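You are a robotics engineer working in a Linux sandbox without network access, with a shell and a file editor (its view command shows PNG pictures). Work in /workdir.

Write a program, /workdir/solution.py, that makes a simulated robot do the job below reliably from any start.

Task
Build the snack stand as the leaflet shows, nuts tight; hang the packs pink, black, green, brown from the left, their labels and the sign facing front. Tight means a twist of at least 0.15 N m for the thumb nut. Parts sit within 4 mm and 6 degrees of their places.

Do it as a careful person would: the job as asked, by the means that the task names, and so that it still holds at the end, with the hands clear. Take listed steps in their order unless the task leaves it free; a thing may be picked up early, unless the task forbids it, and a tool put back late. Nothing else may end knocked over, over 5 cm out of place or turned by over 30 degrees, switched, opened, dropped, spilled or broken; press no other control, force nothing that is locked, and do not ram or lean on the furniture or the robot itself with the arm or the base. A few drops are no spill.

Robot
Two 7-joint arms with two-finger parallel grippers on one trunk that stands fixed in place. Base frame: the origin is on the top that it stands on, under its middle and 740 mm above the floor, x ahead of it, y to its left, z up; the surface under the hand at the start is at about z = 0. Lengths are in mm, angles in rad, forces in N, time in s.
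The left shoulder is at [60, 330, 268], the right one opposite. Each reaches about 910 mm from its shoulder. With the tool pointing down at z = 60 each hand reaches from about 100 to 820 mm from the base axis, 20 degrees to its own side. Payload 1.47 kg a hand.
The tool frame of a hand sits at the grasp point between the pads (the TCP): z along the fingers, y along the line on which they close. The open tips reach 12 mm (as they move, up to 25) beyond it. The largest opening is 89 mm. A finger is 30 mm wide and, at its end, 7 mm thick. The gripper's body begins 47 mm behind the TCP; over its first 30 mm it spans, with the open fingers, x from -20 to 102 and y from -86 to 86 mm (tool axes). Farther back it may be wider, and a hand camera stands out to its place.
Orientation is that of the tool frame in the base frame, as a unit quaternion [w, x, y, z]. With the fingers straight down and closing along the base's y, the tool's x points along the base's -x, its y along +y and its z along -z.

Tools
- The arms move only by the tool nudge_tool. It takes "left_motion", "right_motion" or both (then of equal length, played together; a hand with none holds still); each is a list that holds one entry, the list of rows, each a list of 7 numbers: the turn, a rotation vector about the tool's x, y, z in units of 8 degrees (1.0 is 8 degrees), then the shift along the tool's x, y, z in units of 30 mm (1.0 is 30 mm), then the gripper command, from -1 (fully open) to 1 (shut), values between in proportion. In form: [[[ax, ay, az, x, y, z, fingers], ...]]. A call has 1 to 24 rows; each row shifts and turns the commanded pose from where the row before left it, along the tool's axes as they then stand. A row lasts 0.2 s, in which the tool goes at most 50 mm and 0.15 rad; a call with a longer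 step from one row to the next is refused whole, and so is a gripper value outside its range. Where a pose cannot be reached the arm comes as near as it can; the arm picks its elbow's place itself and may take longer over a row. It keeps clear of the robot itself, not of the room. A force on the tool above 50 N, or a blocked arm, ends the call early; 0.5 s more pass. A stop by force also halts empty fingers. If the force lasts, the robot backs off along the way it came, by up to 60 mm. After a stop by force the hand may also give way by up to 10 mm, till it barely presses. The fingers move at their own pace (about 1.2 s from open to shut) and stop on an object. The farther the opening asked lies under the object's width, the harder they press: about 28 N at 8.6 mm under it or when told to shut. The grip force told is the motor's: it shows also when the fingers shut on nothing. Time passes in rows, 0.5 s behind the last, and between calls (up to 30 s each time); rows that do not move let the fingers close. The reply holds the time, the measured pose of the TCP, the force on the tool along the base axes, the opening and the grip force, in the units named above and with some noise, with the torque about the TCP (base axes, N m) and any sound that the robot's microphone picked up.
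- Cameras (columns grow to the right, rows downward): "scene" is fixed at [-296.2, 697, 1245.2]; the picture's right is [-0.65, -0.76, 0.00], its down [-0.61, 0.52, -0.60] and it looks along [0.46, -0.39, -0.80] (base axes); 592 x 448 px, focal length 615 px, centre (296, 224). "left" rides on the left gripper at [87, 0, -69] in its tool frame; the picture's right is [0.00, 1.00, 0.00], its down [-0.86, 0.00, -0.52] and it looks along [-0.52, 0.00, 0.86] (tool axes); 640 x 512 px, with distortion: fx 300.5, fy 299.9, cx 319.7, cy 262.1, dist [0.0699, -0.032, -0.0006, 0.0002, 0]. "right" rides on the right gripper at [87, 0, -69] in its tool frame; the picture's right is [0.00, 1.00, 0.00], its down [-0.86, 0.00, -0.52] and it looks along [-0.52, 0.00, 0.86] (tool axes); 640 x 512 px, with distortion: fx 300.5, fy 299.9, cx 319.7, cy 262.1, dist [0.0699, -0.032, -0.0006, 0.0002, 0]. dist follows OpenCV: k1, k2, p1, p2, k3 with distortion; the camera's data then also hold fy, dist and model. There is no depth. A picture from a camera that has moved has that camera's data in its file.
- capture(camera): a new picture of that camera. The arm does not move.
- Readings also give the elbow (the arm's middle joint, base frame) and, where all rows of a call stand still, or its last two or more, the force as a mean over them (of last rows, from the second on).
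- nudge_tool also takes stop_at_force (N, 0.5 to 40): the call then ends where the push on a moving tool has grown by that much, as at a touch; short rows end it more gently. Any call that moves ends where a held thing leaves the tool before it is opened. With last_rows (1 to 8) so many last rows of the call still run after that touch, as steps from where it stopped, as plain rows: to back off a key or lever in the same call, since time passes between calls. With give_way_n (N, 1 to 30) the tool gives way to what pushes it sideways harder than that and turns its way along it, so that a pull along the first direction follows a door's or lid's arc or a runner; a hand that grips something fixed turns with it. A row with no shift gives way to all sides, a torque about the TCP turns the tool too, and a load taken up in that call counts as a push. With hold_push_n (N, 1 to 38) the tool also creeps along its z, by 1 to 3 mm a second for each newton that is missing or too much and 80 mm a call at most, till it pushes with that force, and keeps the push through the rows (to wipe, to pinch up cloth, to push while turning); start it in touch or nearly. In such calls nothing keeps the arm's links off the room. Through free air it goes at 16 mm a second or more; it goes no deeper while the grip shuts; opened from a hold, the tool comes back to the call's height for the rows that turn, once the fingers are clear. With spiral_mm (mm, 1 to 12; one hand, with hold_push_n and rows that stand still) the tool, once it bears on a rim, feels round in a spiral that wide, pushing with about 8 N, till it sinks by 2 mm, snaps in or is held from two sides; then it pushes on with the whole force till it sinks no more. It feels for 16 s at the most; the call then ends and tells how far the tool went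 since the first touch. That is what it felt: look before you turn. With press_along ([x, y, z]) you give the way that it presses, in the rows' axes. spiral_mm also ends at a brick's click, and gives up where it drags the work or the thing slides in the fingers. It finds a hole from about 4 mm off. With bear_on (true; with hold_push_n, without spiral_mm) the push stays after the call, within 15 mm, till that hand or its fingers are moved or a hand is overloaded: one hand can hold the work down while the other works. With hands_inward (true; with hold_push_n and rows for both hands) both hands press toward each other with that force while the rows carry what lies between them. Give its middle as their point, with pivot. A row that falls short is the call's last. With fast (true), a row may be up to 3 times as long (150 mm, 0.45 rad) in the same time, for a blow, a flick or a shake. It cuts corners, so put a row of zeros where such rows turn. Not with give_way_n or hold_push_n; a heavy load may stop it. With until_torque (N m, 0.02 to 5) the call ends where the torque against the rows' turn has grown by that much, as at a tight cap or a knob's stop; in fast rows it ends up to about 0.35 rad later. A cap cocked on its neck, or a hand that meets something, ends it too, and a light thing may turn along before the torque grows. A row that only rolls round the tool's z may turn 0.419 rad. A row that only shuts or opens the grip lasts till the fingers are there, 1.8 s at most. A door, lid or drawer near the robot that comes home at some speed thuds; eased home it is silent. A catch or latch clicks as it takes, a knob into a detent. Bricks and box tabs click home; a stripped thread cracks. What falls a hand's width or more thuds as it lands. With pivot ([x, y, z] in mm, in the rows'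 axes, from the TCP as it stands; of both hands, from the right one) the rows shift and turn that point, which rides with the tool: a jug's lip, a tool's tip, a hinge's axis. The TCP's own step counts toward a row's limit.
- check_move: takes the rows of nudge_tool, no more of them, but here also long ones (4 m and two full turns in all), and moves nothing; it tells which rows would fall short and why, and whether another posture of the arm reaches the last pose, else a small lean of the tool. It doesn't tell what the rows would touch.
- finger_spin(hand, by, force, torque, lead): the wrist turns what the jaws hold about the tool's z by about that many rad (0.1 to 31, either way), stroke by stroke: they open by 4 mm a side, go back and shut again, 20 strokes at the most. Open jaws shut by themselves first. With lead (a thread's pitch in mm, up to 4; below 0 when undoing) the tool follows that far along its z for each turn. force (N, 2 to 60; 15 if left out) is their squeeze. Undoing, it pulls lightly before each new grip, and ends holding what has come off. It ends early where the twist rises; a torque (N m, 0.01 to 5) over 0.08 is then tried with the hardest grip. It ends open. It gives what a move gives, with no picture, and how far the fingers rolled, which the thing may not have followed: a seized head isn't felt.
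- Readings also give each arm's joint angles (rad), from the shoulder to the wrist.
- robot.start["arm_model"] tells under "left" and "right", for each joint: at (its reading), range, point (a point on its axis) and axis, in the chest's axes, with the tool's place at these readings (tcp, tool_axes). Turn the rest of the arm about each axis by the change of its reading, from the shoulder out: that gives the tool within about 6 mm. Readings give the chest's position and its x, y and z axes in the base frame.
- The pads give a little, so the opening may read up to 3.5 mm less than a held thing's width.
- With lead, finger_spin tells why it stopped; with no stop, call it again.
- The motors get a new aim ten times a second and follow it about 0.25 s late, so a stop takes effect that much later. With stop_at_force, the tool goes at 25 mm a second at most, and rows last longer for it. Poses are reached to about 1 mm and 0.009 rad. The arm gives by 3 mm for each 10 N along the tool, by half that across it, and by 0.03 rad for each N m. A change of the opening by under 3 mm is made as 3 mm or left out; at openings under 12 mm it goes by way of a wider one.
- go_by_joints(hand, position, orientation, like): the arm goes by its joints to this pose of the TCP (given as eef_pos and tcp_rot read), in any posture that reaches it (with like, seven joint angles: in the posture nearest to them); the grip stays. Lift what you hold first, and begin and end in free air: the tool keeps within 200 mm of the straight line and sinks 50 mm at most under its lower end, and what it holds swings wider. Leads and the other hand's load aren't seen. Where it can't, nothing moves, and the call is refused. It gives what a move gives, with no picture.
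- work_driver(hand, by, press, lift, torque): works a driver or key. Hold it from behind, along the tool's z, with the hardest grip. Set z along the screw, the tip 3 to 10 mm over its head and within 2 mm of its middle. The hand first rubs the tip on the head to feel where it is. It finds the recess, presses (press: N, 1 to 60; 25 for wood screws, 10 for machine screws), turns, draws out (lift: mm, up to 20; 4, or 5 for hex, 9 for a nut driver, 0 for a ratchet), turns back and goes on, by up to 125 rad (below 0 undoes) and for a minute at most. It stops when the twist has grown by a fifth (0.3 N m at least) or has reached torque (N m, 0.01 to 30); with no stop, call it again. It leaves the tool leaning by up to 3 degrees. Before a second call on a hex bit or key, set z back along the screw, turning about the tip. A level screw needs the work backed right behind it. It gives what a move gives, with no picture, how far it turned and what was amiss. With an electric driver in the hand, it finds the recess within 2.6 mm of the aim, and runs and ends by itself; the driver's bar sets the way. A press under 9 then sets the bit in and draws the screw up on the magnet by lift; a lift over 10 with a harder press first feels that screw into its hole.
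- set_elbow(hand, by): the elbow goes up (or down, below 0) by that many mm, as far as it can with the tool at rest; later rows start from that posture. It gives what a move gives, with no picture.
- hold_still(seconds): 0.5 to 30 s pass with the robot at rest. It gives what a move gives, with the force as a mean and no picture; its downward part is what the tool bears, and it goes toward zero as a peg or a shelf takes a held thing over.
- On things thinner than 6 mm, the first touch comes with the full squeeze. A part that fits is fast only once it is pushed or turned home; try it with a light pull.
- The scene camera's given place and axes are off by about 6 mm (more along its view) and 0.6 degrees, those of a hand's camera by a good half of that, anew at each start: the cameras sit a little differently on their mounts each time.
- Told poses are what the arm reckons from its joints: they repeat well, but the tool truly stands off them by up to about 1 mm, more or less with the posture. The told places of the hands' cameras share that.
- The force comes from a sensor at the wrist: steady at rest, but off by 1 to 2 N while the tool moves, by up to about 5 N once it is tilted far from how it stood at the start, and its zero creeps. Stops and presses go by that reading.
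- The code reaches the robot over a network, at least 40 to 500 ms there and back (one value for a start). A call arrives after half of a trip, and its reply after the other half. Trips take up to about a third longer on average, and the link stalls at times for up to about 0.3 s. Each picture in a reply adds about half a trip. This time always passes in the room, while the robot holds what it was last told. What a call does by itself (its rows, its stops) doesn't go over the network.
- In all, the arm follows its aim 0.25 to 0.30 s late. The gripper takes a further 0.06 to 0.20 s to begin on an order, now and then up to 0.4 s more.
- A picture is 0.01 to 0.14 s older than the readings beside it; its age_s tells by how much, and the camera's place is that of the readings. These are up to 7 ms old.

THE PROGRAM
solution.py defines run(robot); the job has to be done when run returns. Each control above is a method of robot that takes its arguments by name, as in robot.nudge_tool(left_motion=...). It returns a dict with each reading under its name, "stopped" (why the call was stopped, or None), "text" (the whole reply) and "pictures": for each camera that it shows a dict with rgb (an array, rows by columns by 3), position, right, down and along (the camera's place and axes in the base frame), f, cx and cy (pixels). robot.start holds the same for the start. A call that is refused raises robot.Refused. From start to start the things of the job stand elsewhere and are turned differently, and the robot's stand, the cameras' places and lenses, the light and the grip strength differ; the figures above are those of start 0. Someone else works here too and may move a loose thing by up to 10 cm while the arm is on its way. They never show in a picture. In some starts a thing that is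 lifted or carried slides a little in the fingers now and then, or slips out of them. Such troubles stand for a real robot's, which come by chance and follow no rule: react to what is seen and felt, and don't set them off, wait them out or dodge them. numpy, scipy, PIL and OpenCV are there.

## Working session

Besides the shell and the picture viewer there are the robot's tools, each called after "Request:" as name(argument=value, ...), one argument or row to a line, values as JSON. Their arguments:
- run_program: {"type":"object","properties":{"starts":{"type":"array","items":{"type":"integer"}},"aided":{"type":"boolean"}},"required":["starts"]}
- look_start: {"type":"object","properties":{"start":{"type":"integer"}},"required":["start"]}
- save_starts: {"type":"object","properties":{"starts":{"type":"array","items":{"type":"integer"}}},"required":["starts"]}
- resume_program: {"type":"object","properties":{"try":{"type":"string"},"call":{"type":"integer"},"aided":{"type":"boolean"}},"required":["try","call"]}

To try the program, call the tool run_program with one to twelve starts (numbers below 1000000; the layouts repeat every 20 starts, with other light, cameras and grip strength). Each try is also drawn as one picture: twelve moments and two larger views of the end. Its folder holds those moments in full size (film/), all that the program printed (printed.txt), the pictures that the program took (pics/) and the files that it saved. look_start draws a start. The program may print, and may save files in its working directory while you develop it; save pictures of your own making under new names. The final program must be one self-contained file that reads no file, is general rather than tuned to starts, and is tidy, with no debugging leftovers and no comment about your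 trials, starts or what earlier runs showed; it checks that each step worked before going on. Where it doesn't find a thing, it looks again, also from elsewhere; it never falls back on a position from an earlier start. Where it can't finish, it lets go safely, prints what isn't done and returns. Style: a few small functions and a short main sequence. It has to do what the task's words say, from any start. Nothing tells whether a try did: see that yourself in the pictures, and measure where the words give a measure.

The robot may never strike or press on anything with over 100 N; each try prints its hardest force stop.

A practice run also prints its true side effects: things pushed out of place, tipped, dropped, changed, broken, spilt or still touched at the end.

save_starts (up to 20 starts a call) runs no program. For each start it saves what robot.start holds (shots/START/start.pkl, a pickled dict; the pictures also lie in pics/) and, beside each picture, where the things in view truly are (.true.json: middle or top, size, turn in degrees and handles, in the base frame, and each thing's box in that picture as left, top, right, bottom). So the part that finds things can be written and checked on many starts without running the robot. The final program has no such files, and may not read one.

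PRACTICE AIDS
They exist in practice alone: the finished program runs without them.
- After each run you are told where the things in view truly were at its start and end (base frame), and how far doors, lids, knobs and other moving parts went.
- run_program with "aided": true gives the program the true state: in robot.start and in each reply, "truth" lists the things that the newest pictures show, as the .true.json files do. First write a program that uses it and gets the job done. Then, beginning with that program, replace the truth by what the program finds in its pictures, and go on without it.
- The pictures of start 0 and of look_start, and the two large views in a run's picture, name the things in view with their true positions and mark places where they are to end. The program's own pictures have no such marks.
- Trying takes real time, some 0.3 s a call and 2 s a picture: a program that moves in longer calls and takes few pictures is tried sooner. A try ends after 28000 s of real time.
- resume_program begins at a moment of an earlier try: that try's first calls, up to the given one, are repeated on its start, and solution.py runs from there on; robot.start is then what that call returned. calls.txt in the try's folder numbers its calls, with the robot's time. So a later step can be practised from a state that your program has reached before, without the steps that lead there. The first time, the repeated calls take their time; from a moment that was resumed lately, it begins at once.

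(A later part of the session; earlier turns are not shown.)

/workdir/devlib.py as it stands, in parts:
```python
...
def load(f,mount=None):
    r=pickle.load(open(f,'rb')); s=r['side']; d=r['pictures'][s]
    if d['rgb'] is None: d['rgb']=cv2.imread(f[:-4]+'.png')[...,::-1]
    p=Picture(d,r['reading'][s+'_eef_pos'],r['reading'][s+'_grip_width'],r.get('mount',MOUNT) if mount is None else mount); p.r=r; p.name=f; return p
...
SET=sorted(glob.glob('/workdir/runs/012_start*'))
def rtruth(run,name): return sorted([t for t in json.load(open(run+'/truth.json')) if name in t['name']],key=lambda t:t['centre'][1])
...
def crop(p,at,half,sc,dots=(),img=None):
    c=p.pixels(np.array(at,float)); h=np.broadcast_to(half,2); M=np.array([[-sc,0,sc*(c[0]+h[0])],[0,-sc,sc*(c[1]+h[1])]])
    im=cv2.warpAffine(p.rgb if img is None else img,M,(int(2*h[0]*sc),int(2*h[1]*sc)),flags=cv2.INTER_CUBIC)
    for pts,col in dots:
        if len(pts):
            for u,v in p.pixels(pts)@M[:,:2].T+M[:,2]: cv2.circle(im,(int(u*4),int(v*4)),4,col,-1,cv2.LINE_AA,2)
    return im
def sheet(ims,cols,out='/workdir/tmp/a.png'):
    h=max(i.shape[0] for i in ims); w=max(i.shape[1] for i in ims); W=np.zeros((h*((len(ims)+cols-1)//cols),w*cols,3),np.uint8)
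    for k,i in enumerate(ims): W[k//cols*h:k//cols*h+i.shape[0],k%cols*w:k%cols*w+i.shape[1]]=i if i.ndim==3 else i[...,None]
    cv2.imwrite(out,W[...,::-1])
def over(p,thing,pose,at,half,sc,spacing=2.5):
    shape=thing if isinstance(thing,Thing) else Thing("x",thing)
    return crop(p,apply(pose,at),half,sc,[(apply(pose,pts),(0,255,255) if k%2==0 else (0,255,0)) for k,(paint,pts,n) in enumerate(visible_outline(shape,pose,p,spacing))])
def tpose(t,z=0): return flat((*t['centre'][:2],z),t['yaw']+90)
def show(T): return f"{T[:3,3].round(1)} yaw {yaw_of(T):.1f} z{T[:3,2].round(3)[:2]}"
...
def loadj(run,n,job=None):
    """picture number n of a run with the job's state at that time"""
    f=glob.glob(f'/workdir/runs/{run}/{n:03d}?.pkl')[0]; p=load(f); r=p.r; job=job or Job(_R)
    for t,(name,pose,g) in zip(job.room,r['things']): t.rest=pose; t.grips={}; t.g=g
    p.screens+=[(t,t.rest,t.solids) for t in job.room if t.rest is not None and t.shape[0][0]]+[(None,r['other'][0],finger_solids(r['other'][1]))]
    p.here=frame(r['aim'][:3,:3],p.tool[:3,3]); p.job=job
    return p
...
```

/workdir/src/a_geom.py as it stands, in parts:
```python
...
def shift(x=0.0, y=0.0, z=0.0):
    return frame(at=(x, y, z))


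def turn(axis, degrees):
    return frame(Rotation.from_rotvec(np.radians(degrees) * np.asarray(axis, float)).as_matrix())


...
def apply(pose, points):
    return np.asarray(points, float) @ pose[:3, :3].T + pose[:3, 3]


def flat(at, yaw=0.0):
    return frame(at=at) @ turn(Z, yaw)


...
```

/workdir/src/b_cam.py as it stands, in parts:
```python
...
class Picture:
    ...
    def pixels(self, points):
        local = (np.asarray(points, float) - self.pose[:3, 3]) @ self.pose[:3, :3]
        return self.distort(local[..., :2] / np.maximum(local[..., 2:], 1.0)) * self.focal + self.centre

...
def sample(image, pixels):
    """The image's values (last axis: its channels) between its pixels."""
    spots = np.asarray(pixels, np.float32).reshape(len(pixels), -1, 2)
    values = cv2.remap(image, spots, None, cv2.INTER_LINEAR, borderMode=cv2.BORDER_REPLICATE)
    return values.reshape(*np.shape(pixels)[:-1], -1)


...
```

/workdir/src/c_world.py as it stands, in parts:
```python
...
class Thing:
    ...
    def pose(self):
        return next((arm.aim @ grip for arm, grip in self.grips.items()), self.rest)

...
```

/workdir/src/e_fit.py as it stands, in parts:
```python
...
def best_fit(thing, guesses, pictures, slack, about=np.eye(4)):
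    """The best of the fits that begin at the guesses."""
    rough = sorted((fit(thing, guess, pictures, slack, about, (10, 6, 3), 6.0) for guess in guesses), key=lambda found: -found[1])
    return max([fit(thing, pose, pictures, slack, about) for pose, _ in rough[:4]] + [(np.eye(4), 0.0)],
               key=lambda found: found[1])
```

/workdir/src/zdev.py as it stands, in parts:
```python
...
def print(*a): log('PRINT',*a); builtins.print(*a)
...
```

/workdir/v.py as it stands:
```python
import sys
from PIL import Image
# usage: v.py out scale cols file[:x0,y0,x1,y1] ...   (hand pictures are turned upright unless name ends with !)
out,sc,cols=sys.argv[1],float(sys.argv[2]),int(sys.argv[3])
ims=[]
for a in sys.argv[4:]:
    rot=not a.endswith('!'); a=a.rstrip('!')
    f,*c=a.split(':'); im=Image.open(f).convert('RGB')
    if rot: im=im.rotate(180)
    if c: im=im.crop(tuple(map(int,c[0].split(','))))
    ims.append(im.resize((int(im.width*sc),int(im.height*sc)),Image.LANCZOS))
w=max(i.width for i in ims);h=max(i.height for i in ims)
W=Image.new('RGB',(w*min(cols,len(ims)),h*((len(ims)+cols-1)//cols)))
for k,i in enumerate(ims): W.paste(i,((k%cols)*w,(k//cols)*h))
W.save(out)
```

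View /workdir/tmp/a.png

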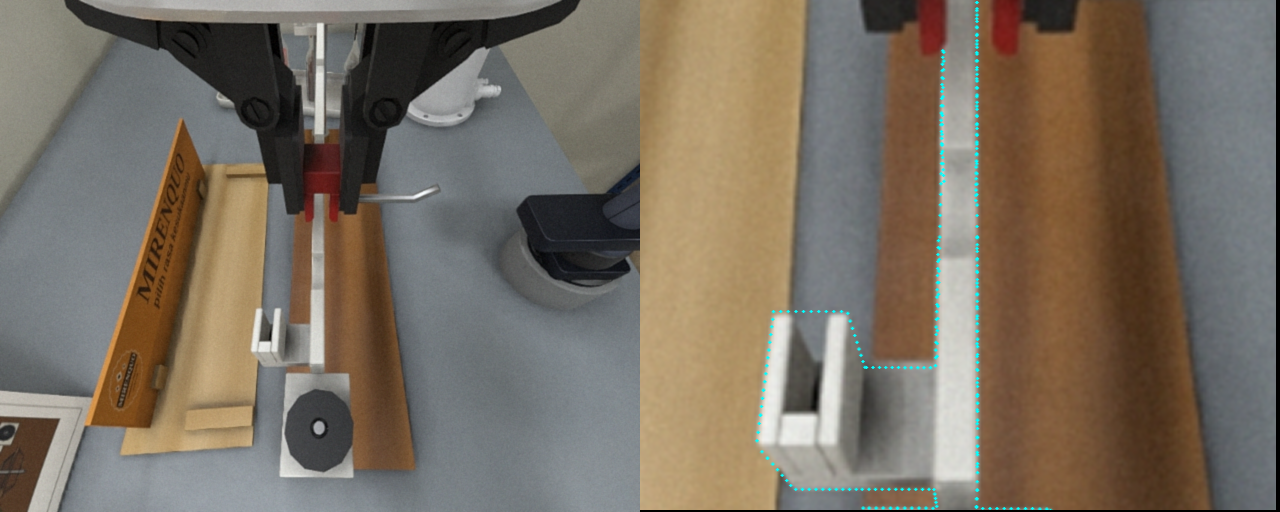

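```bash
cd /workdir && cat > tmp/s.py <<'EOF'
from devlib import *
p=loadj('029_start129',234); job=p.job
rail=flat((265.8,-26.5,178.2),-1.5)
dots=[(apply(rail,[(x,y,z) for x in(-2.9,2.9) for y in(115.5,135.5) for z in (28,)]),(255,0,0)),(apply(rail,[(x,y,z) for x in(-2.9,2.9) for y in(115.5,135.5) for z in (23,)]),(0,255,0))]
hook=[t for t in job.room if getattr(t,'g',None)][0]
sheet([crop(p,apply(rail,(0,125,26)),(40,40),8,dots),over(p,hook,hook.rest,(0,0,15),(40,40),8)],2)
EOF
./py tmp/s.py;  W=170 ./lg 029_start125 "== tight" 400 | grep -v "go_by\|picture" | head -120
```

```text
== tight after call 217 t564.3 cpu23
 * hook spot 1 [238.6 398.5 9.3] y98.3 z[0.989 0.144] 0.64
 * plan [False, False, True] 14 14.6 [253.6 400.7 37.] y-171.7 z[-0.044 -0.007] [412.1 323.1 72.3] y-59.8 z[-0. -0.]
 #224 l nudge1 t580.1 p[252.8 399.2 168.9] y-0.2 z[0.157 0.002] w24.4/0 F[-0.1 0.3 0.1] M[-0.06 -0.01 0.] 
 * hook check [237.3 397.9 9.7] y98.2 z[0.989 0.142] 0.65 [-0.401 -0.061 -1.352 0.009 -0.096 -0.087]
 #227 l nudge8 t589.6 p[252. 400.2 62.4] y-5.6 z[-0.04 -0.008] w24.4/0 F[-0.3 0.2 0.1] M[-0.04 -0.04 0.] saf6 
 #228 l nudge9 t591.9 p[251.7 400.6 36.2] y-5.6 z[-0.04 -0.006] w24.4/0 F[-0.1 0.2 0.] M[-0.04 -0.01 0.] saf6 
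 #229 l nudge1 t593.1 p[251.6 400.5 37.1] y-6.1 z[-0.04 -0.006] w15.1/28 F[0.2 0.3 1.1] M[-0.05 0.02 0.01] 
 #230 l nudge6 t594.9 p[251.2 399.8 61.1] y-6.1 z[-0.04 -0.008] w15.1/28 F[0.1 0.3 0.1] M[-0.05 0.02 0.01] 
 #231 l nudge2 t595.9 p[251. 400. 115.3] y-5.8 z[-0.045 -0.012] w15.1/28 F[0.1 0.2 -0.1] M[-0.04 0.01 0.01] 
 * hook in hand [406.1 333. 78.2] y-150.4 z[-0.494 0.868] 0.52 [0.881 -0.059 0.252 -0.286 -2.751 0.514]
 * hook slid? [407.4 330.8 79.9] y-150.2 z[-0.495 0.866] 0.57 [4.111 0.011 -1.7 -0.17 -4.042 0.386]
 #234 l nudge2 t600.3 p[412.2 324. 80.3] y120.6 z[0.031 -0.034] w15.1/28 F[0. 0.3 0.1] M[-0.05 0.01 0.] 
 #235 l nudge10 t602.9 p[411.4 323.6 71.8] y120.6 z[0.031 -0.034] w15.1/28 F[-0.2 0.1 0.1] M[-0.03 -0.02 0.01] saf2.5 
 #236 l nudge1 t604.0 p[411.3 323.6 71.7] y120.6 z[0.031 -0.034] w24.4/0 F[-0.2 0. 0.2] M[-0.02 -0.01 0.01] 
 #237 l nudge6 t605.8 p[411.7 323.4 132.1] y120.5 z[0.031 -0.034] w24.4/0 F[0. 0.2 0.] M[-0.04 0. 0.] 
 * hook spot 1 [411.5 335.6 2.1] y-116.9 z[0.153 -0.987] 0.44
 * hook spot 1 [404.3 322.3 16.6] y-152.9 z[0.081 0.289] 0.44
 #244 l nudge1 t620.3 p[410.4 323.8 197.4] y0.2 z[0.154 -0.002] w88.8/0 F[-0.1 0.5 0.1] M[-0.08 0. -0.01] 
 * round up [256. 509. 6.] 0.49
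 * round up [201. 461. 9.] 0.47
 * round up [229. 418. 8.] 0.38
 * round up [241. -230. 9.] 0.32
 * round up [199. 666. 7.] 0.27
 * round up [443. 347. 7.] 0.25
 * round up [412. 256. 8.] 0.2
 * round up [271. 292. 27.] 0.81
 * round up [347. 292. 30.] 0.79
 * round up [324. 404. 15.] 0.62
 * round up [490. 341. 24.] 0.56
 * round up [411. 322. 42.] 0.46
 * round up [502. 376. 7.] 0.46
 * round up [492. 282. 19.] 0.39
 * hook spot 1 [272.3 291.4 11.6] y0.1 z[-0.009 0.019] 0.71
 * hook spot 1 [347.4 291.9 11.2] y1.1 z[-0.013 0.003] 0.7
 * plan [True, False, False] 0 14.6 [272. 292.2 49.8] y90.0 z[0.009 -0.019] [246. 148.3 220.7] y91.8 z[0. -0.]
 #259 l nudge1 t654.6 p[270.5 291.7 180.2] y25.1 z[0.139 0.066] w24.8/0 F[-0.2 0.1 0.1] M[-0.03 -0.03 0.] 
 * hook check [271.5 291.9 10.9] y-0.2 z[-0.001 0.026] 0.68 [-0.801 0.464 0.021 -0.357 0.448 -0.248]
 #263 l nudge5 t664.1 p[271.4 292.5 74.6] y-90.3 z[-0. -0.025] w24.8/0 F[-0.1 0.3 0.1] M[-0.06 -0.02 0.01] saf6 
 #264 l nudge9 t666.4 p[271.5 293. 50.2] y-90.3 z[0.001 -0.024] w24.8/0 F[0. 0.4 0.1] M[-0.07 0.01 0.01] saf6 
 #265 l nudge1 t667.6 p[271.7 293. 49.8] y-90.3 z[0.001 -0.024] w14.8/28 F[-0.2 0.3 0.] M[-0.05 -0.02 0.01] 
 #266 l nudge6 t669.4 p[271.1 292.8 73.5] y-90.3 z[-0. -0.025] w14.8/28 F[-0.3 0.3 -0.1] M[-0.05 -0.04 0.] 
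 #267 l nudge2 t670.4 p[271.3 293.4 115.5] y-90.4 z[0.001 -0.027] w14.8/28 F[0. 0.3 -0.4] M[-0.04 0. 0.] 
 * hook in hand [246.8 124. 218.1] y2.1 z[0.006 -0.015] 0.57 [0.22 0.063 -0.814 0.293 0.85 -0.306]
 * hook slid? [246.8 124.3 218.3] y2.0 z[0.012 -0.019] 0.57 [0.331 0.301 -1.001 0.637 1.137 -0.234]
 * rail check [250.1 22.6 177.9] y1.5 z[0.003 0.] 0.81 [0.128 -0.32 -0.083 -0.011 0.164 -0.321]
 #271 l nudge2 t675.0 p[246.6 148.4 248.5] y-88.9 z[0.004 -0.013] w14.8/28 F[-0.3 0.3 0.] M[-0.04 -0.02 0.] 
 #272 l nudge23 t679.6 p[247.2 147.4 225.9] y-88.9 z[0.004 -0.013] w14.8/28 F[-0.2 0.1 0.7] M[-0.02 -0.02 0.] saf3.5 stopped in row 20 (left hand): F
 * enter 6.14
 #273 l nudge2 t680.5 p[247.2 147.6 248.9] y-88.9 z[0.004 -0.013] w14.8/28 F[0.1 0.1 0.] M[-0.04 0.02 0.] 
 #274 l nudge1 t681.3 p[249.4 147.8 248.8] y-88.9 z[0.003 -0.014] w14.8/28 F[-0.3 -0.1 -0.1] M[0.01 -0.05 0.01] 
 #275 l nudge23 t683.1 p[249.6 147.5 244.8] y-88.9 z[0.004 -0.013] w14.8/28 F[-0.2 0.1 0.5] M[0. -0.01 0.] saf3.5 stopped in row 6 (left hand): F
 * enter 25.04
 #276 l nudge1 t683.9 p[249.6 147.3 249.3] y-88.8 z[0.006 -0.014] w14.8/28 F[-0.3 0.2 -0.2] M[-0.04 -0.04 0.] 
 #277 l nudge1 t684.6 p[248.4 149.3 248.7] y-88.9 z[0.004 -0.013] w14.8/28 F[-0.2 0. 0.] M[-0.01 -0.01 0.] 
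 #278 l nudge23 t689.4 p[248.4 149.1 225.9] y-88.9 z[0.004 -0.013] w14.8/28 F[-0.4 0. 0.4] M[-0.03 -0.03 0.01] saf3.5 stopped in row 21 (left hand): F
 * enter 6.14
 #279 l nudge2 t690.5 p[247.8 149. 248.8] y-88.9 z[0.006 -0.014] w14.8/28 F[-0.2 0.1 -0.1] M[-0.03 -0.02 0.01] 
 #280 l nudge1 t691.3 p[245.9 148.9 248.7] y-88.9 z[0.006 -0.011] w14.8/28 F[0. 0.1 0.1] M[-0.02 0.01 0.] 
 #281 l nudge23 t696.0 p[246. 148.4 225.9] y-88.9 z[0.006 -0.011] w14.8/28 F[0. 0.1 0.5] M[0.02 -0.01 0.01] saf3.5 stopped in row 21 (left hand): F
 * enter 6.14
 #282 l nudge2 t697.0 p[245.6 148.7 248.6] y-88.9 z[0.006 -0.014] w14.8/28 F[0.1 -0.1 0.] M[0.01 0.02 0.] 
 #283 l nudge1 t697.7 p[244.4 146.6 248.8] y-88.9 z[0.003 -0.011] w14.8/28 F[0.1 0. -0.1] M[-0.01 0.01 0.01] 
 #284 l nudge23 t702.3 p[245.3 145.8 225.9] y-88.9 z[0.006 -0.011] w14.8/28 F[0. 0. 0.4] M[-0.03 -0.01 0.01] saf3.5 stopped in row 20 (left hand): F
 * enter 6.14
 #285 l nudge2 t703.3 p[244.5 146.2 248.9] y-88.9 z[0.003 -0.011] w14.8/28 F[0.1 0.1 -0.1] M[-0.02 0.02 0.01] 
 #286 l nudge1 t704.1 p[245.9 144.7 249.1] y-88.9 z[0.006 -0.014] w14.8/28 F[0. 0.2 -0.1] M[-0.04 0.01 0.01] 
 #287 l nudge23 t708.8 p[246.4 143.8 225.8] y-88.9 z[0.006 -0.011] w14.8/28 F[0.3 0.4 0.5] M[-0.04 0.04 0.01] saf3.5 stopped in row 21 (left hand): F
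 * enter 6.04
 #288 l nudge2 t709.7 p[245.9 144.3 249.1] y-88.9 z[0.006 -0.014] w14.8/28 F[0. 0.3 -0.2] M[-0.04 0. 0.] 
 #289 l nudge1 t710.5 p[247.7 144.1 249.1] y-88.9 z[0.006 -0.014] w14.8/28 F[0.3 0.3 -0.3] M[-0.05 0.05 0.01] 
 #290 l nudge23 t715.1 p[248.7 143.2 225.8] y-88.9 z[0.004 -0.013] w14.8/28 F[-0.1 0.5 0.2] M[-0.07 0.01 0.01] saf3.5 stopped in row 20 (left hand): F
 * re-based [-2.738 0.611 0.043 -0.103 0.129 0.04]
 * enter 6.04
 #291 l nudge2 t716.1 p[247.7 143.8 248.8] y-88.9 z[0.006 -0.011] w14.8/28 F[0.2 0.3 -0.2] M[-0.05 0.03 0.01] 
 #292 l nudge1 t716.9 p[250.7 148.3 249.] y-88.9 z[-0.003 -0.02] w14.8/28 F[0. 0.1 0.1] M[-0.02 0. 0.01] 
 #293 l nudge23 t718.7 p[251. 148.2 244.7] y-88.9 z[-0.003 -0.017] w14.8/28 F[0.1 0.5 0.5] M[-0.06 0.05 0.01] saf3.5 stopped in row 6 (left hand): F
 * enter 24.94
 #294 l nudge1 t719.5 p[251. 148.3 249.1] y-88.9 z[-0.001 -0.018] w14.8/28 F[-0.1 0.2 0.1] M[-0.04 -0.02 0.01] 
 #295 l nudge1 t720.2 p[250.5 150.9 248.7] y-88.9 z[-0.003 -0.017] w14.8/28 F[-0.3 0.1 -0.1] M[-0.03 -0.03 0.] 
 #296 l nudge23 t722.8 p[250.5 150.6 238.8] y-88.9 z[-0.001 -0.018] w14.8/28 F[-0.1 1. 0.5] M[-0.02 0. 0.01] saf3.5 stopped in row 10 (left hand): F
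 * enter 19.04
 #297 l nudge1 t723.6 p[250.3 150.6 249.] y-88.9 z[-0.001 -0.018] w14.8/28 F[-0.1 0.1 -0.2] M[-0.03 0. 0.] 
 #298 l nudge1 t724.4 p[248.3 152. 248.8] y-88.9 z[-0.001 -0.018] w14.8/28 F[0.3 0.4 0.1] M[-0.07 0.05 0.01] 
 #299 l nudge23 t729.6 p[248.7 151.2 219.8] y-88.9 z[-0.001 -0.018] w14.8/28 F[-0.3 -0.1 1.7] M[-0.04 -0.02 0.01] saf3.5 
 * enter 0.04
 #300 l nudge1 t730.8 p[248.6 151.3 218.8] y-88.9 z[-0.001 -0.018] w24.0/0 F[-0.2 0.1 0.3] M[-0.02 -0.02 0.01] 
 #301 l nudge5 t732.4 p[248.5 151.7 278.9] y-88.9 z[-0.001 -0.018] w24.0/0 F[-0.1 0.1 0.] M[-0.04 -0.02 0.01] 
 * hook check [246.6 151. 181.9] y0.1 z[0.026 0.019] 0.67 [-0.233 2.925 0.323 -1.068 1.359 -1.322]
== hook0 after call 302 t732.4 cpu43
 * hook spot 1 [347.1 292.3 11.1] y-0.5 z[0.006 0.009] 0.72
 * plan [True, False, False] 0 14.6 [347.3 292.6 49.8] y-90.5 z[-0.006 -0.009] [249.1 64.6 220.6] y-88.5 z[-0.003 -0.]
 #310 l nudge1 t744.8 p[346.3 291.8 179.2] y-0.2 z[0.154 0.002] w24.0/0 F[0. 0.2 0.3] M[-0.05 0. 0.] 
 * hook check [347.3 293.3 10.8] y0.1 z[0.005 -0.001] 0.61 [0.209 1.038 0.015 0.54 -0.071 0.583]
 #314 l nudge5 t750.0 p[347.7 293.5 74.9] y90.0 z[-0.006 0.003] w24.0/0 F[0.2 0.2 0.2] M[-0.04 0.03 0.01] saf6 
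 #315 l nudge9 t752.3 p[347.6 293.5 49.1] y90.0 z[-0.006 0.006] w24.0/0 F[0.1 0.3 0.2] M[-0.05 0.02 0.01] saf6 
 #316 l nudge1 t753.5 p[347.7 293.4 50.3] y90.0 z[-0.006 0.006] w15.1/27 F[0.3 0.1 1.6] M[-0.03 0.03 0.01] 
 #317 l nudge7 t755.5 p[347.7 293.1 73.6] y90.0 z[-0.006 0.003] w15.1/28 F[-0.1 0.2 0.2] M[-0.05 -0.02 0.] 
 #318 l nudge2 t756.5 p[346.9 293.5 115.3] y90.0 z[-0.006 0.003] w15.1/28 F[0.2 0.2 0.] M[-0.05 0.03 0.] 
 * hook in hand [248.1 89.6 216.7] y0.9 z[0.005 0.003] 0.5 [0.419 -0.169 -0.034 -0.155 0.162 0.581]
 * hook slid? [248.3 84.9 218.2] y1.5 z[-0.001 0.125] 0.5 [0.38 -0.107 -1.319 0.051 7.148 0.029]
 * rail check [250.4 22.4 177.9] y1.5 z[-0. 0.] 0.86 [0.326 -0.244 0.011 0.002 -0.164 0.032]
 #322 l nudge2 t761.3 p[248.5 64.6 249.8] y91.9 z[-0.001 0.001] w14.8/28 F[-0.1 0.3 0.] M[-0.05 0. 0.01] 
 #323 l nudge23 t766.1 p[249.9 64.6 226.3] y92.1 z[-0.001 0.001] w14.8/28 F[0. 0.3 0.6] M[-0.03 0.02 0.01] saf3.5 stopped in row 21 (left hand): F
 * enter 5.74
 #324 l nudge2 t767.1 p[249.4 65.3 249.8] y92.1 z[-0.001 0.001] w14.8/28 F[-0.1 0.3 0.2] M[-0.05 -0.02 0.] 
 #325 l nudge1 t767.9 p[251.2 64.8 249.3] y92.1 z[-0.001 0.001] w14.8/28 F[0. 0. 0.] M[-0.02 -0.01 0.] 
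 #326 l nudge23 t769.5 p[251.3 64.5 245.2] y92.1 z[-0.001 0.001] w14.8/28 F[0. 0.4 0.7] M[-0.04 0.01 0.01] saf3.5 stopped in row 5 (left hand): F
 * enter 24.64
 #327 l nudge1 t770.3 p[251.1 64.8 249.1] y92.1 z[-0.001 0.001] w14.8/28 F[0.2 0.1 0.1] M[-0.03 0.03 0.] 
 #328 l nudge1 t771.0 p[250.2 66.5 249.2] y92.1 z[-0.001 0.001] w14.8/28 F[0.3 0.2 -0.1] M[-0.05 0.04 0.01] 
 #329 l nudge23 t776.2 p[250.1 66.4 220.2] y92.1 z[-0.001 0.001] w14.8/28 F[-0.1 0.1 1.2] M[-0.05 0. 0.01] saf3.5 
 * enter -0.36
 #330 l nudge1 t777.2 p[250.4 66.4 219.8] y92.1 z[0.001 0.004] w24.0/0 F[0. 0.3 0.2] M[-0.06 0.01 0.01] 
 #331 l nudge5 t778.8 p[249.8 67.1 279.8] y92.1 z[0.001 0.001] w24.0/0 F[0.1 0.3 0.1] M[-0.06 0.03 0.] 
 * hook check [249. 65.1 183.6] y2.1 z[0.006 -0.022] 0.7 [-0.29 0.738 1.964 1.272 0.321 0.599]
== hook1 after call 332 t778.8 cpu47
 * hook spot 1 [316. 395. 7.4] y61.5 z[0.624 0.781] 0.65
 * plan [False, True, False] 0 16.6 [337.1 421.3 31.] y-128.4 z[-0.434 -0.538] [400. 304.3 70.3] y-119.9 z[0.352 0.613]
 #339 l nudge1 t795.7 p[323.6 404. 168.1] y0.2 z[0.156 -0.004] w27.1/0 F[0.2 0.1 0.2] M[-0.02 0.04 0.01] 
```

View /workdir/tmp/a.png

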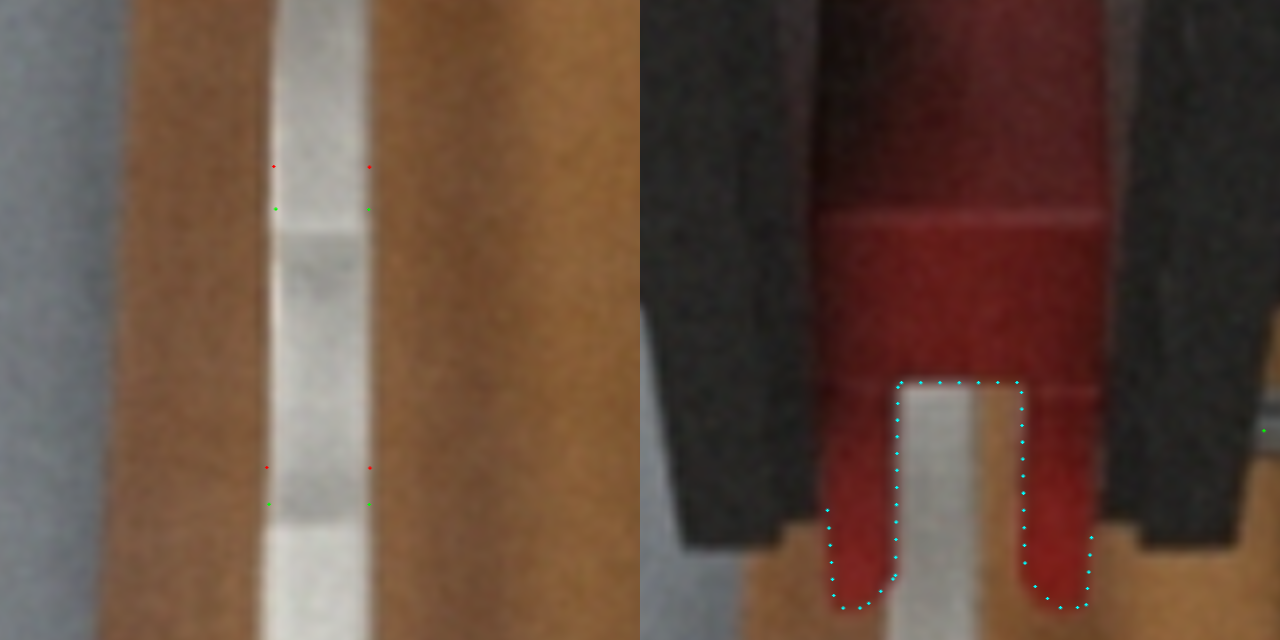

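```bash
cd /workdir && sed -n '/#262 /,/#269 /p' runs/029_start129/log.txt | cut -c1-120; sed -n '262,269p' runs/029_start129/calls.txt; grep -n "picture" runs/029_start125/log.txt | tail -32 | awk '{print $4}' | tr '\n' ' '; cat > tmp/s.py <<'EOF'
from devlib import *
import matplotlib; matplotlib.use('Agg'); import matplotlib.pyplot as plt
EOF
./py tmp/s.py 2>&1 | tail -1; ls runs/012_start100 | grep png | tr '\n' ' '
```

```text
  #262 l nudge1 t707.2 p[271.7 102.2 248.9] y-91.3 z[-0.004 -0.01 ] w14.8/28 F[-0.1  0.5  0.7] M[-0.06 -0.03  0.01]    
  #263 l nudge23 t710.1 p[271.5 101.5 238.7] y-91.3 z[-0.003 -0.008] w14.8/28 F[0.4 0.4 1.7] M[-0.03  0.07  0.01]  {'sto
    * enter 18.62
  #264 l nudge1 t711.1 p[271.2 102.2 247.9] y-91.3 z[-0.003 -0.008] w14.8/28 F[0.3 0.2 0.6] M[-0.01  0.03  0.  ]    
  #265 l nudge1 t712.0 p[269.4 102.4 247.4] y-91.3 z[-0.004 -0.01 ] w14.8/28 F[0.2 0.1 0.9] M[0.   0.02 0.  ]    
  #266 l nudge22 t717.4 p[270.  102.2 219.5] y-91.3 z[-0.003 -0.008] w14.8/28 F[0.2 0.4 1.7] M[-0.01  0.02  0.01]  {'sto
    * enter 5.24
  #267 l nudge2 t718.5 p[269.7 102.  228.8] y-91.3 z[-0.004 -0.01 ] w14.8/28 F[0.  0.6 0.7] M[-0.08 -0.02  0.  ]    
    * re-based [-0.096  0.082  3.024  0.08   0.016 -0.115]
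  #268 l nudge2 t719.8 p[266.2 102.8 249.2] y-91.3 z[-0.003 -0.008] w14.8/28 F[0.1 0.1 0.2] M[-0.02  0.01  0.01]    
  #269 l nudge23 t722.9 p[266.7 102.5 238.7] y-91.3 z[-0.003 -0.008] w14.8/28 F[ 0.1 -0.1  1.6] M[0.04 0.   0.01]  {'sto
262 707.2 s nudge_tool
263 710.1 s nudge_tool
264 711.1 s nudge_tool
265 712.0 s nudge_tool
266 717.4 s nudge_tool
267 718.5 s nudge_tool
268 719.8 s nudge_tool
269 722.9 s nudge_tool
363l 365l 367l 370l 373l 375l 377l 382l 385l 387l 389l 395r 397r 399r 403l 407l 409l 411l 417r 419r 421r 425l 429l 433l 435l 437l 441r 443r 445r part.middle): [spot self.shape[0][0], ModuleNotFoundError: No module named 'matplotlib'
endl_0.png endr_0.png film.png hook0_0.png hook0_1.png hook1_0.png hook1_1.png hook2_0.png hook2_1.png hook3_0.png hook3_1.png l0.png l1.png l2.png lf.png nut0_0.png nut0_1.png nut1_0.png packsa_0.png packsb_0.png packsc_0.png posts_0.png posts_1.png r0.png r1.png r2.png rf.png 
```

```bash
cd /workdir && cat > tmp/s.py <<'EOF'
from devlib import *
# rectified top views of the bar: (run, picture, rail pose)
def strip(p,rail,y0,y1,z=28,sc=6):
    ys,xs=np.meshgrid(np.arange(y0,y1,1/sc),np.arange(-8,8,1/sc))
    im=sample(p.rgb,p.pixels(apply(rail,np.dstack([xs,ys,0*xs+z])))).astype(np.uint8).copy()
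    for y in range(int(y0),int(y1)):
        if y%5==0: cv2.line(im,(int((y-y0)*sc),0),(int((y-y0)*sc),22 if y%10==0 else 12),(255,255,0),1)
        if y%20==0: cv2.putText(im,str(y),(int((y-y0)*sc)-12,90),0,0.5,(255,255,0),1)
    return im
ims=[]
for run,n,rail in (('029_start129',234,flat((265.8,-26.5,178.2),-1.5)),('029_start125',270,flat((250.1,22.6,177.9),1.5)),('029_start125',321,flat((250.4,22.4,177.9),1.5)),('029_start125',302,flat((250.4,22.4,177.9),1.5))):
    p=loadj(run,n); ims.append(strip(p,rail,0,210))
for run in SET[:3]:
    t=rtruth(run,'notched')[0]; 
    for s in('l','r'):
        p=load(f'{run}/end{s}_0.pkl'); job=Job(_R); g=tpose(t,14)
        rail,sc=best_fit(job.rail,[g@shift(-6),g@turn(Z,180)@shift(-6)],[p],(8,8,0.1,0.1,0.1,2))
        if apply(inv(rail),p.pose[:3,3])[1]<0: rail=rail@turn(Z,180)
        print(show(rail),sc,apply(inv(rail),p.pose[:3,3])); ims.append(strip(p,rail,0,210))
sheet(ims,1)
EOF
sed -i 's/^from devlib import \*/from devlib import *\nfrom devlib import _R/' tmp/s.py; ./py tmp/s.py
```

```text
[386.1 -30.6  14. ] yaw -4.9 z[-0.  0.] 0.8669868587462134 [-95.05 223.42 268.89]
[388.4 -30.1  14.1] yaw 175.0 z[-0. -0.] 0.8333923047562728 [ 60.11 212.52 290.94]
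[360.3 -52.7  14. ] yaw 1.9 z[-0. -0.] 0.8671267828026126 [-60.02 213.38 274.7 ]
[362.8 -53.9  14. ] yaw -178.0 z[-0. -0.] 0.8940340317900096 [ 75.8  223.35 300.31]
[ 406.3 -181.6   14. ] yaw -4.7 z[-0. -0.] 0.8613587831362836 [-83.11 233.11 272.37]
[ 409.4 -182.2   14. ] yaw 175.4 z[-0. -0.] 0.8558236597276343 [ 45.65 200.59 294.52]
```

View /workdir/tmp/a.png

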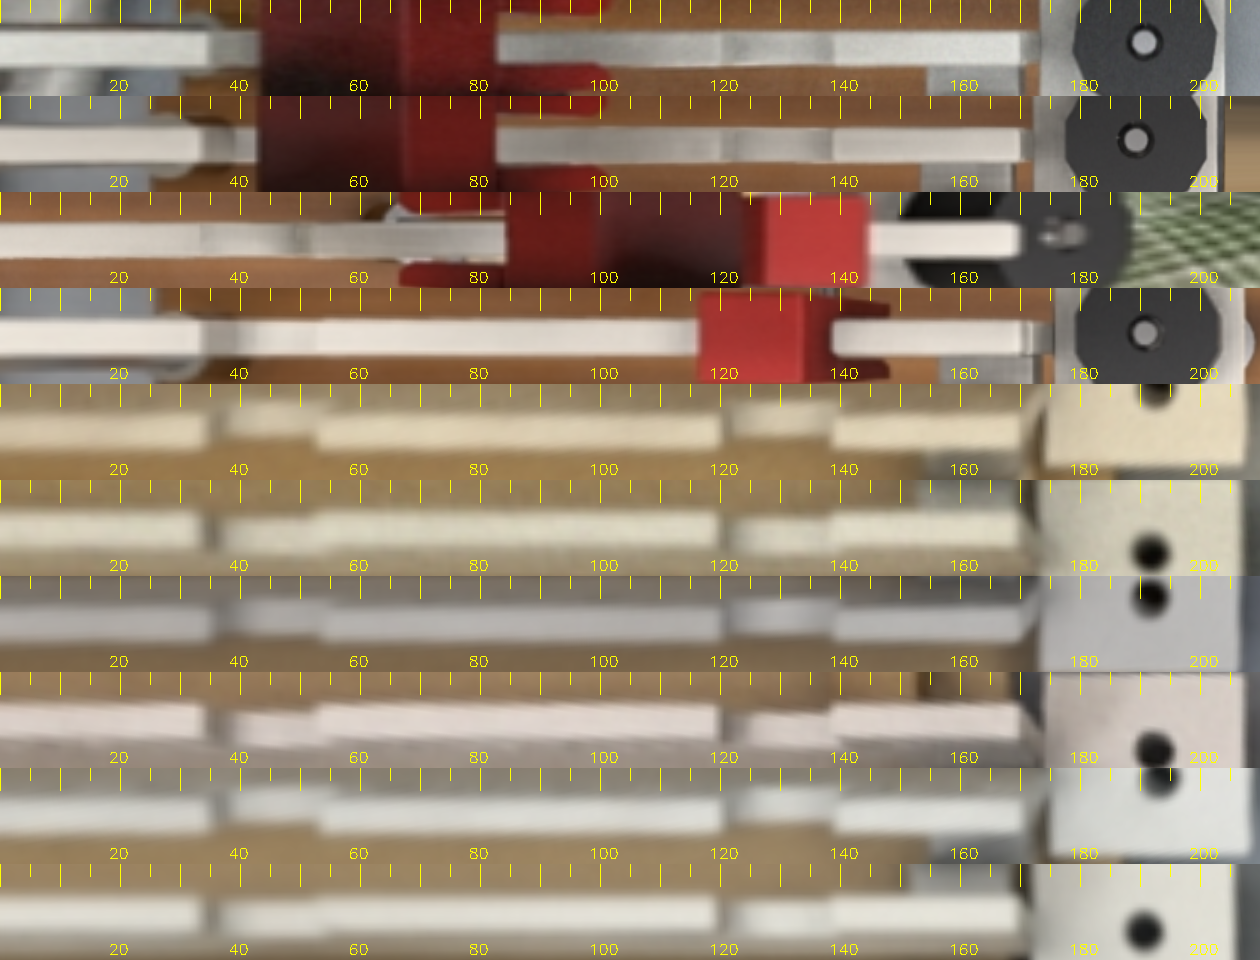

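```bash
cd /workdir && W=150 ./lg 029_start133 "== survey" 75 | cut -c1-150 | tail -52; W=150 ./lg 029_start130 "== " | tail -24 | head -8;  W=150 ./lg 029_start129 "== posts" 22 | grep nudge
```

```text
 * enter -2.0
 #46 l nudge24 t107.3 p[271.7 192.6 173.6] y-0.2 z[0. 0.004] w16.0/28 F[-0.2 0.8 0.4] M[-0.08 -0.04 0.01] saf8 stopped in row 24 (left hand): F
 * home 0.2
 #47 l nudge1 t108.7 p[270. 193. 173.4] y-0.2 z[0. 0.004] w30.0/0 F[-0.1 0.2 0.4] M[-0.04 -0.02 0.01] 
 #48 l nudge6 t110.8 p[270.2 193.4 233.4] y-0.2 z[0. 0.004] w30.0/0 F[-0.1 0.5 -0.1] M[-0.07 0.01 0.] 
 #49 l go_by t116.7 p[411.3 280.9 299.9] y-90.3 z[-0. -0.158] w30.0/0 F[0. 0.4 0.3] [0. -0.4 0. 2.3 0.2 1.3 1.6] 
 #50 picture 050l
 #51 l go_by t119.9 p[423. 292.8 299.6] y0.1 z[0.156 0.] w30.0/0 F[0. 0.5 0.4] [-0.9 -0.8 0.7 2.3 0.5 1.3 2.8] 
 #52 picture 052l
 * post check [412.1 292.4 3.6] y-0.1 z[0.001 0.] 0.81 [0.99 -0.432 -0.376 -0.017 0.054 0.]
 #53 l nudge1 t122.3 p[422.9 292.8 299.7] y-0.1 z[0.156 -0.] w39.9/0 F[-0.2 0.6 0.2] M[-0.1 -0.02 -0.01] 
 #54 l go_by t123.8 p[412.7 292.5 216.1] y-0.1 z[-0.004 -0.002] w39.9/0 F[0.2 0.2 0.] [-1. -0.7 1. 2.4 0.6 1.3 2.7] 
 #55 picture 055l
 * post check [411.9 292.8 3.6] y-0.1 z[0. -0.001] 0.81 [-0.18 0.379 -0.017 0.082 -0.051 0.]
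 #56 l nudge5 t126.5 p[411.8 292.5 196.5] y-0.1 z[-0.002 -0.002] w39.9/0 F[0.2 0.8 0.3] M[-0.12 0.02 0.01] saf6 
 #57 l nudge9 t129.2 p[411.4 293.1 171.3] y-0.1 z[-0.002 -0.002] w39.9/0 F[-0.1 0.6 0.] M[-0.09 0. 0.] saf6 
 #58 l nudge1 t131.2 p[411.4 293.1 171.4] y-0.1 z[-0.002 -0.002] w16.0/28 F[0. 0.7 -0.1] M[-0.1 -0.01 0.01] 
 #59 l nudge9 t133.4 p[411.7 292.4 225.4] y-0.1 z[-0. -0.002] w5.7/27 F[0. 0.6 -1.] M[-0.07 -0.01 0.02] stopped in row 8 (left hand): the held thing l
 #60 l go_by t139.9 p[249.3 -187.9 249.9] y0.1 z[0.004 -0.006] w5.7/27 F[0.4 0.7 7.5] [1.2 0.3 0. 1.7 -0. 1.2 -1.9] 
 #61 l nudge2 t141.2 p[250.2 -188.5 233.4] y-0.2 z[0.006 0.002] w6.3/27 F[-0.7 3.3 23.4] M[0.72 0.08 0.01] 
 * re-based [-1.172 -2.657 -17.404 -0.115 -0.344 0.229]
 #62 picture 062l
 * post in hand [253.9 -180. 65.4] y-0.2 z[-0.024 -0.048] 0.49 [0.309 0.435 0.239 -2.638 -1.018 -0.032]
 * post slid? [243.4 -177.8 53.5] y-0.2 z[0.027 -0.064] 0.72 [2.407 -0.075 12.325 -3.55 1.891 0.039]
 * socket check [249. -185.9 36.] y-3.4 z[-0. -0.] 0.53 [0.006 -0.02 0. -0. -0. -0.]
 #63 l nudge1 t143.5 p[249.8 -185.5 233.9] y-0.1 z[0.032 -0.064] w7.1/28 F[-1.8 3.6 23.7] M[0.7 0.22 0.02] 
 #64 l nudge1 t144.7 p[250.7 -189.8 234.1] y-0.1 z[0.038 -0.082] w8.0/28 F[-2. 2.8 42.] M[0.8 0.26 0.02] 
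 #65 l nudge11 t146.6 p[250.7 -190.8 234.] y-0.4 z[0.04 -0.088] w5.7/27 F[0. 0.4 -0.3] M[-0.06 0.01 0.02] saf3.5 stopped in row 5 (left hand): F
 * re-based [0.324 -5.761 0.347 1.493 -0.401 0.279]
 * enter 24.71
 #66 l nudge1 t147.9 p[251. -190.5 220.2] y-0.1 z[0.04 -0.09] w5.2/26 F[0.1 0.8 2.8] M[-0.12 0.02 0.] 
 #67 l nudge1 t149.1 p[252.1 -185.3 219.8] y0.4 z[0.03 -0.082] w6.1/26 F[0.2 -2.3 1.2] M[-0.58 0.03 0.01] 
 #68 l nudge11 t150.9 p[252.1 -185.3 219.8] y0.3 z[0.036 -0.086] w5.7/27 F[0.2 -1.7 0.] M[-0.56 0.05 0.01] saf3.5 stopped in row 4 (left hand): F
 * enter 10.43
 #69 l nudge1 t152.0 p[252. -185.4 219.8] y0.3 z[0.036 -0.072] w6.1/27 F[0. -1.9 1.6] M[-0.55 -0.06 0.02] 
 #70 l nudge1 t153.2 p[251.6 -184.4 219.5] y0.4 z[0.038 -0.074] w6.1/27 F[0.5 -2. 1.8] M[-0.59 -0.07 0.01] 
 #71 l nudge11 t155.0 p[251.8 -184.1 219.5] y0.4 z[0.034 -0.08] w6.1/27 F[0.2 -1.9 0.5] M[-0.56 -0.09 0.02] saf3.5 stopped in row 4 (left hand): F
 * enter 10.13
 #72 l nudge1 t156.1 p[251.6 -184.1 219.5] y-0.2 z[0.036 -0.074] w6.1/28 F[0.4 -1.6 2.] M[-0.57 -0.03 0.01] 
 #73 l nudge1 t157.3 p[251.5 -184.1 219.5] y-0.2 z[0.036 -0.074] w6.1/27 F[0.2 -1.7 2.5] M[-0.57 -0.06 0.02] 
 #74 l nudge11 t159.2 p[251.2 -184.2 219.5] y-0.0 z[0.034 -0.084] w6.1/27 F[0.3 -2.2 1.3] M[-0.59 -0.04 0.01] saf3.5 stopped in row 5 (left hand): F
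 * enter 10.13
 #75 l nudge1 t160.4 p[251.1 -184.6 219.5] y-0.0 z[0.034 -0.076] w6.1/27 F[0.5 -1.9 2.5] M[-0.52 -0.08 0.02] 
 #76 l nudge1 t161.5 p[251. -184.5 219.7] y-0.0 z[0.034 -0.076] w6.1/26 F[0.4 -1.6 2.6] M[-0.57 -0.1 0.02] 
 #77 l nudge11 t163.5 p[250.2 -184.7 219.7] y-0.0 z[0.03 -0.086] w6.1/28 F[-0.3 -1.6 1.] M[-0.53 -0.07 0.03] saf3.5 stopped in row 5 (left hand): F
 * enter 10.33
 #78 l nudge1 t164.8 p[250.7 -184.7 219.7] y-0.0 z[0.034 -0.078] w6.1/27 F[-0.3 -2.1 1.2] M[-0.53 -0.08 0.03] 
 #79 l nudge1 t165.9 p[250.7 -185.4 219.6] y-0.0 z[0.034 -0.076] w6.1/28 F[-0.1 -1.8 2.6] M[-0.54 -0.05 0.01] 
 #80 l nudge11 t167.7 p[250.9 -185. 219.6] y-0.0 z[0.03 -0.084] w5.7/28 F[0.1 -1.7 0.6] M[-0.5 -0.06 0.01] saf3.5 stopped in row 5 (left hand): F
 * enter 10.23
 #81 l nudge1 t169.0 p[250.7 -185.6 219.6] y-0.0 z[0.032 -0.078] w6.1/27 F[-0.3 -1.8 1.7] M[-0.59 -0.05 0.01] 
 #82 l nudge1 t170.2 p[251. -185.3 219.6] y-0.0 z[0.032 -0.08] w6.1/27 F[-0.3 -2. 1.6] M[-0.56 0.03 0.] 
 File "solution.py", line 5, in run
 try: _run(robot)
 ~~~~^^^^^^^
 File "/workdir/exp.py", line 11, in run
 for nut,post in zip(job.nuts,job.posts): set_nut(job,nut,post)
 ~~~~~~~^^^^^^^^^^^^^^
 File "/workdir/src/j_small.py", line 99, in set_nut
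 seat = fetch(job, nut, [post.rest @ shift(z=186) @ turn(Z, yaw) for yaw in range(0, 360, 20)], [np.eye(4)])
 #70 l nudge1 t140.8 p[261.7 -216.8 233.3] y0.2 z[-0.004 -0.006] w14.0/0 F[0.1 0.4 0.5] M[-0.04 0. -0.01] 
 #73 r nudge1 t150.0 p[160.5 -330.1 600.2] y119.8 z[-0. -0.004] w14.4/0 F[-0.2 -0.1 -0.4] M[0.02 -0.03 -0.01] 
 #78 l nudge4 t156.5 p[362.2 88.4 79.4] y-88.4 z[-0.001 -0.001] w14.0/0 F[0.3 0.2 0.9] M[-0.01 0.04 -0.01] saf6 
 #78 r nudge4 t156.5 p[367.5 -101.7 80.1] y91.6 z[-0.003 -0.] w14.4/0 F[-0.2 0.2 -0.2] M[-0.03 -0.03 0.01] saf6 
 #79 l nudge9 t159.2 p[362.4 88.2 54.7] y-88.4 z[0. -0.003] w14.0/0 F[0.4 0.5 0.5] M[-0.06 0.06 -0.01] saf6 
 #79 r nudge9 t159.2 p[367.6 -101.5 54.3] y91.5 z[-0.003 -0.] w14.4/0 F[-0.2 0.2 -0.3] M[-0.02 -0.03 0.] saf6 
 #80 l nudge1 t160.8 p[362.4 88.1 54.9] y-88.5 z[0. -0.003] w6.0/27 F[0. 0. 0.7] M[0.16 0.06 -0.02] 
 #80 r nudge1 t160.8 p[367.9 -101.4 54.6] y91.5 z[-0.003 -0.] w6.0/27 F[0.4 0.5 -0.1] M[-0.24 -0.05 -0.06] 
 #81 l nudge4 t162.4 p[362. 87.6 69.4] y-88.5 z[0. -0.006] w6.0/28 F[0.1 -0.8 0.5] M[0.02 0.03 -0.05] 
 #81 r nudge4 t162.4 p[367.9 -101.8 69.7] y91.6 z[-0.001 -0.001] w6.0/27 F[-0.4 0.8 -1.7] M[-0.14 -0.07 0.02] 
 #82 l nudge9 t165.0 p[361.9 88.4 249.6] y-88.2 z[-0. 0.003] w6.0/28 F[1.4 -1. -0.2] M[0.19 0.06 0.05] 
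 #82 r nudge9 t165.0 p[368.1 -101.1 250.2] y91.8 z[0. -0.006] w6.0/27 F[-1.2 1.3 -0.9] M[-0.14 -0.03 0.11] 
 #83 l nudge4 t166.7 p[298.1 68.5 243.6] y-90.6 z[-0.006 0.003] w6.0/27 F[1.8 -1.1 -0.8] M[0.16 0.04 0.18] 
```

Request:
look_start(
  start=14,
)

```text
t: 0.0
left_eef_pos: [507.7, -24.2, 257.3]
left_tcp_rot: [0.0, 0.0, 1.0, 0.0]
left_ft_force: [0.1, 0.1, 0.1]
left_wrist_torque: [-0.01, 0.02, 0.0]
left_grip_width: 88.7
left_gripper_force: 0.0
left_joint angles: [0.48, 0.337, 0.23, 1.532, -0.079, 1.281, -2.421]
left_elbow: [183.0, 252.0, 528.1]
right_eef_pos: [445.9, -422.0, 271.5]
right_tcp_rot: [0.0, -0.001, 1.0, 0.0]
right_ft_force: [-0.1, 0.0, 0.1]
right_wrist_torque: [0.0, -0.02, 0.0]
right_grip_width: 88.7
right_gripper_force: 0.1
right_joint angles: [-1.173, -0.412, 0.808, 2.183, 0.309, 1.265, 2.637]
right_elbow: [63.0, -238.0, 551.0]
chest position: [-0.2, -0.1, 268.0]
chest axes: [[1.0, 0.0004, 0.0], [-0.0004, 1.0, 0.0], [0.0, 0.0, 1.0]]
pictures: runs/030_start14/pics/000_scene.png, runs/030_start14/pics/000_right.png, runs/030_start14/pics/000_left.png
```

```bash
cd /workdir && ls runs/013_start14 | head -30; cat runs/013_start14/printed.txt | tail -5; cat shots/14/pics/000_scene.true.json | python3 -c "
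import json,sys
d=json.load(sys.stdin); print(d.keys())
for t in d['things']: print({k:v for k,v in t.items() if k!='box'})" | cut -c1-220
```

```text
pics
dict_keys(['time_s', 'things'])
{'name': 'stand base', 'centre': [249.0, -86.0, 18.0], 'size': [430.0, 110.0, 36.0], 'yaw': 93.0, 'tilt': 0, 'foot_top_z': [0.0, 36.0]}
{'name': 'post', 'centre': [412.0, 307.0, 101.0], 'size': [16.0, 16.0, 193.0], 'yaw': -90.0, 'tilt': 0, 'foot_top_z': [4.0, 197.0]}
{'name': 'post', 'centre': [412.0, 243.0, 101.0], 'size': [16.0, 16.0, 193.0], 'yaw': -90.0, 'tilt': 0, 'foot_top_z': [4.0, 197.0]}
{'name': 'notched rail', 'centre': [374.0, -31.0, 29.0], 'size': [412.0, 40.0, 30.0], 'yaw': -92.0, 'tilt': 0, 'foot_top_z': [14.0, 44.0]}
{'name': 'stand sign', 'centre': [431.0, -33.0, 50.0], 'size': [322.0, 4.0, 90.0], 'yaw': -92.0, 'tilt': 2, 'foot_top_z': [5.0, 95.0]}
{'name': 'hook', 'centre': [240.0, 336.0, 20.0], 'size': [17.0, 60.0, 31.0], 'yaw': 128.0, 'tilt': 0, 'foot_top_z': [4.0, 35.0]}
{'name': 'pink wafer hang pack', 'centre': [308.0, -419.0, 77.0], 'size': [76.0, 33.0, 145.0], 'yaw': -104.0, 'tilt': 0, 'foot_top_z': [4.0, 149.0]}
{'name': 'hook', 'centre': [268.0, 202.0, 16.0], 'size': [17.0, 60.0, 31.0], 'yaw': -91.0, 'tilt': 0, 'foot_top_z': [0.0, 31.0]}
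{'name': 'spiral biscuit hang pack', 'centre': [188.0, -388.0, 77.0], 'size': [76.0, 33.0, 145.0], 'yaw': -104.0, 'tilt': 0, 'foot_top_z': [4.0, 149.0]}
{'name': 'hook', 'centre': [312.0, 367.0, 9.0], 'size': [17.0, 60.0, 31.0], 'yaw': -165.0, 'tilt': 90, 'foot_top_z': [0.0, 17.0]}
{'name': 'green wafer hang pack', 'centre': [369.0, -434.0, 77.0], 'size': [76.0, 35.0, 145.0], 'yaw': -104.0, 'tilt': 0, 'foot_top_z': [4.0, 149.0]}
{'name': 'hook', 'centre': [325.0, 243.0, 26.0], 'size': [17.0, 60.0, 31.0], 'yaw': -90.0, 'tilt': 0, 'foot_top_z': [11.0, 42.0]}
{'name': 'chocolate wafer hang pack', 'centre': [249.0, -404.0, 77.0], 'size': [76.0, 33.0, 145.0], 'yaw': -104.0, 'tilt': 0, 'foot_top_z': [4.0, 149.0]}
{'name': 'thumb nut', 'centre': [185.0, 307.0, 10.0], 'size': [26.0, 26.0, 12.0], 'yaw': -90.0, 'tilt': 0, 'foot_top_z': [4.0, 16.0]}
{'name': 'thumb nut', 'centre': [185.0, 243.0, 10.0], 'size': [26.0, 26.0, 12.0], 'yaw': -90.0, 'tilt': 0, 'foot_top_z': [4.0, 16.0]}
{'name': 'rail rest', 'centre': [396.0, -32.0, 13.0], 'size': [360.0, 115.0, 25.0], 'yaw': -92.0, 'tilt': 0, 'foot_top_z': [0.0, 25.0]}cat: runs/013_start14/printed.txt: No such file or directory
```

View /workdir/runs/030_start14/pics/000_scene.png

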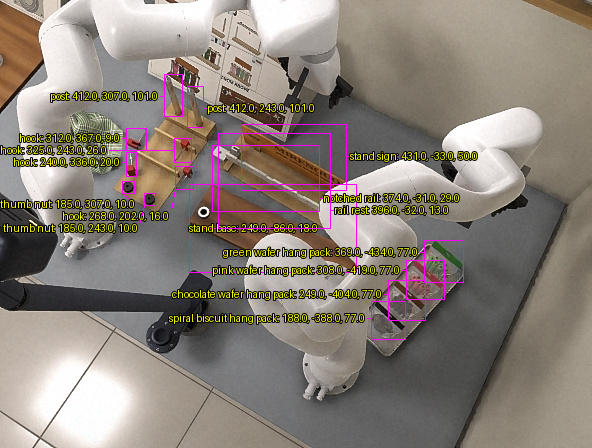

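```bash
cd /workdir && python3 v.py tmp/a.png 1.6 2 runs/012_start114/l0.png runs/012_start114/r0.png; python3 v.py tmp/b.png 2.5 1 runs/012_start114/l2.png:160,60,640,400; python3 v.py tmp/c.png 1 2 runs/012_start114/l1.png runs/012_start114/r2.png
```

```text
(no output)
```

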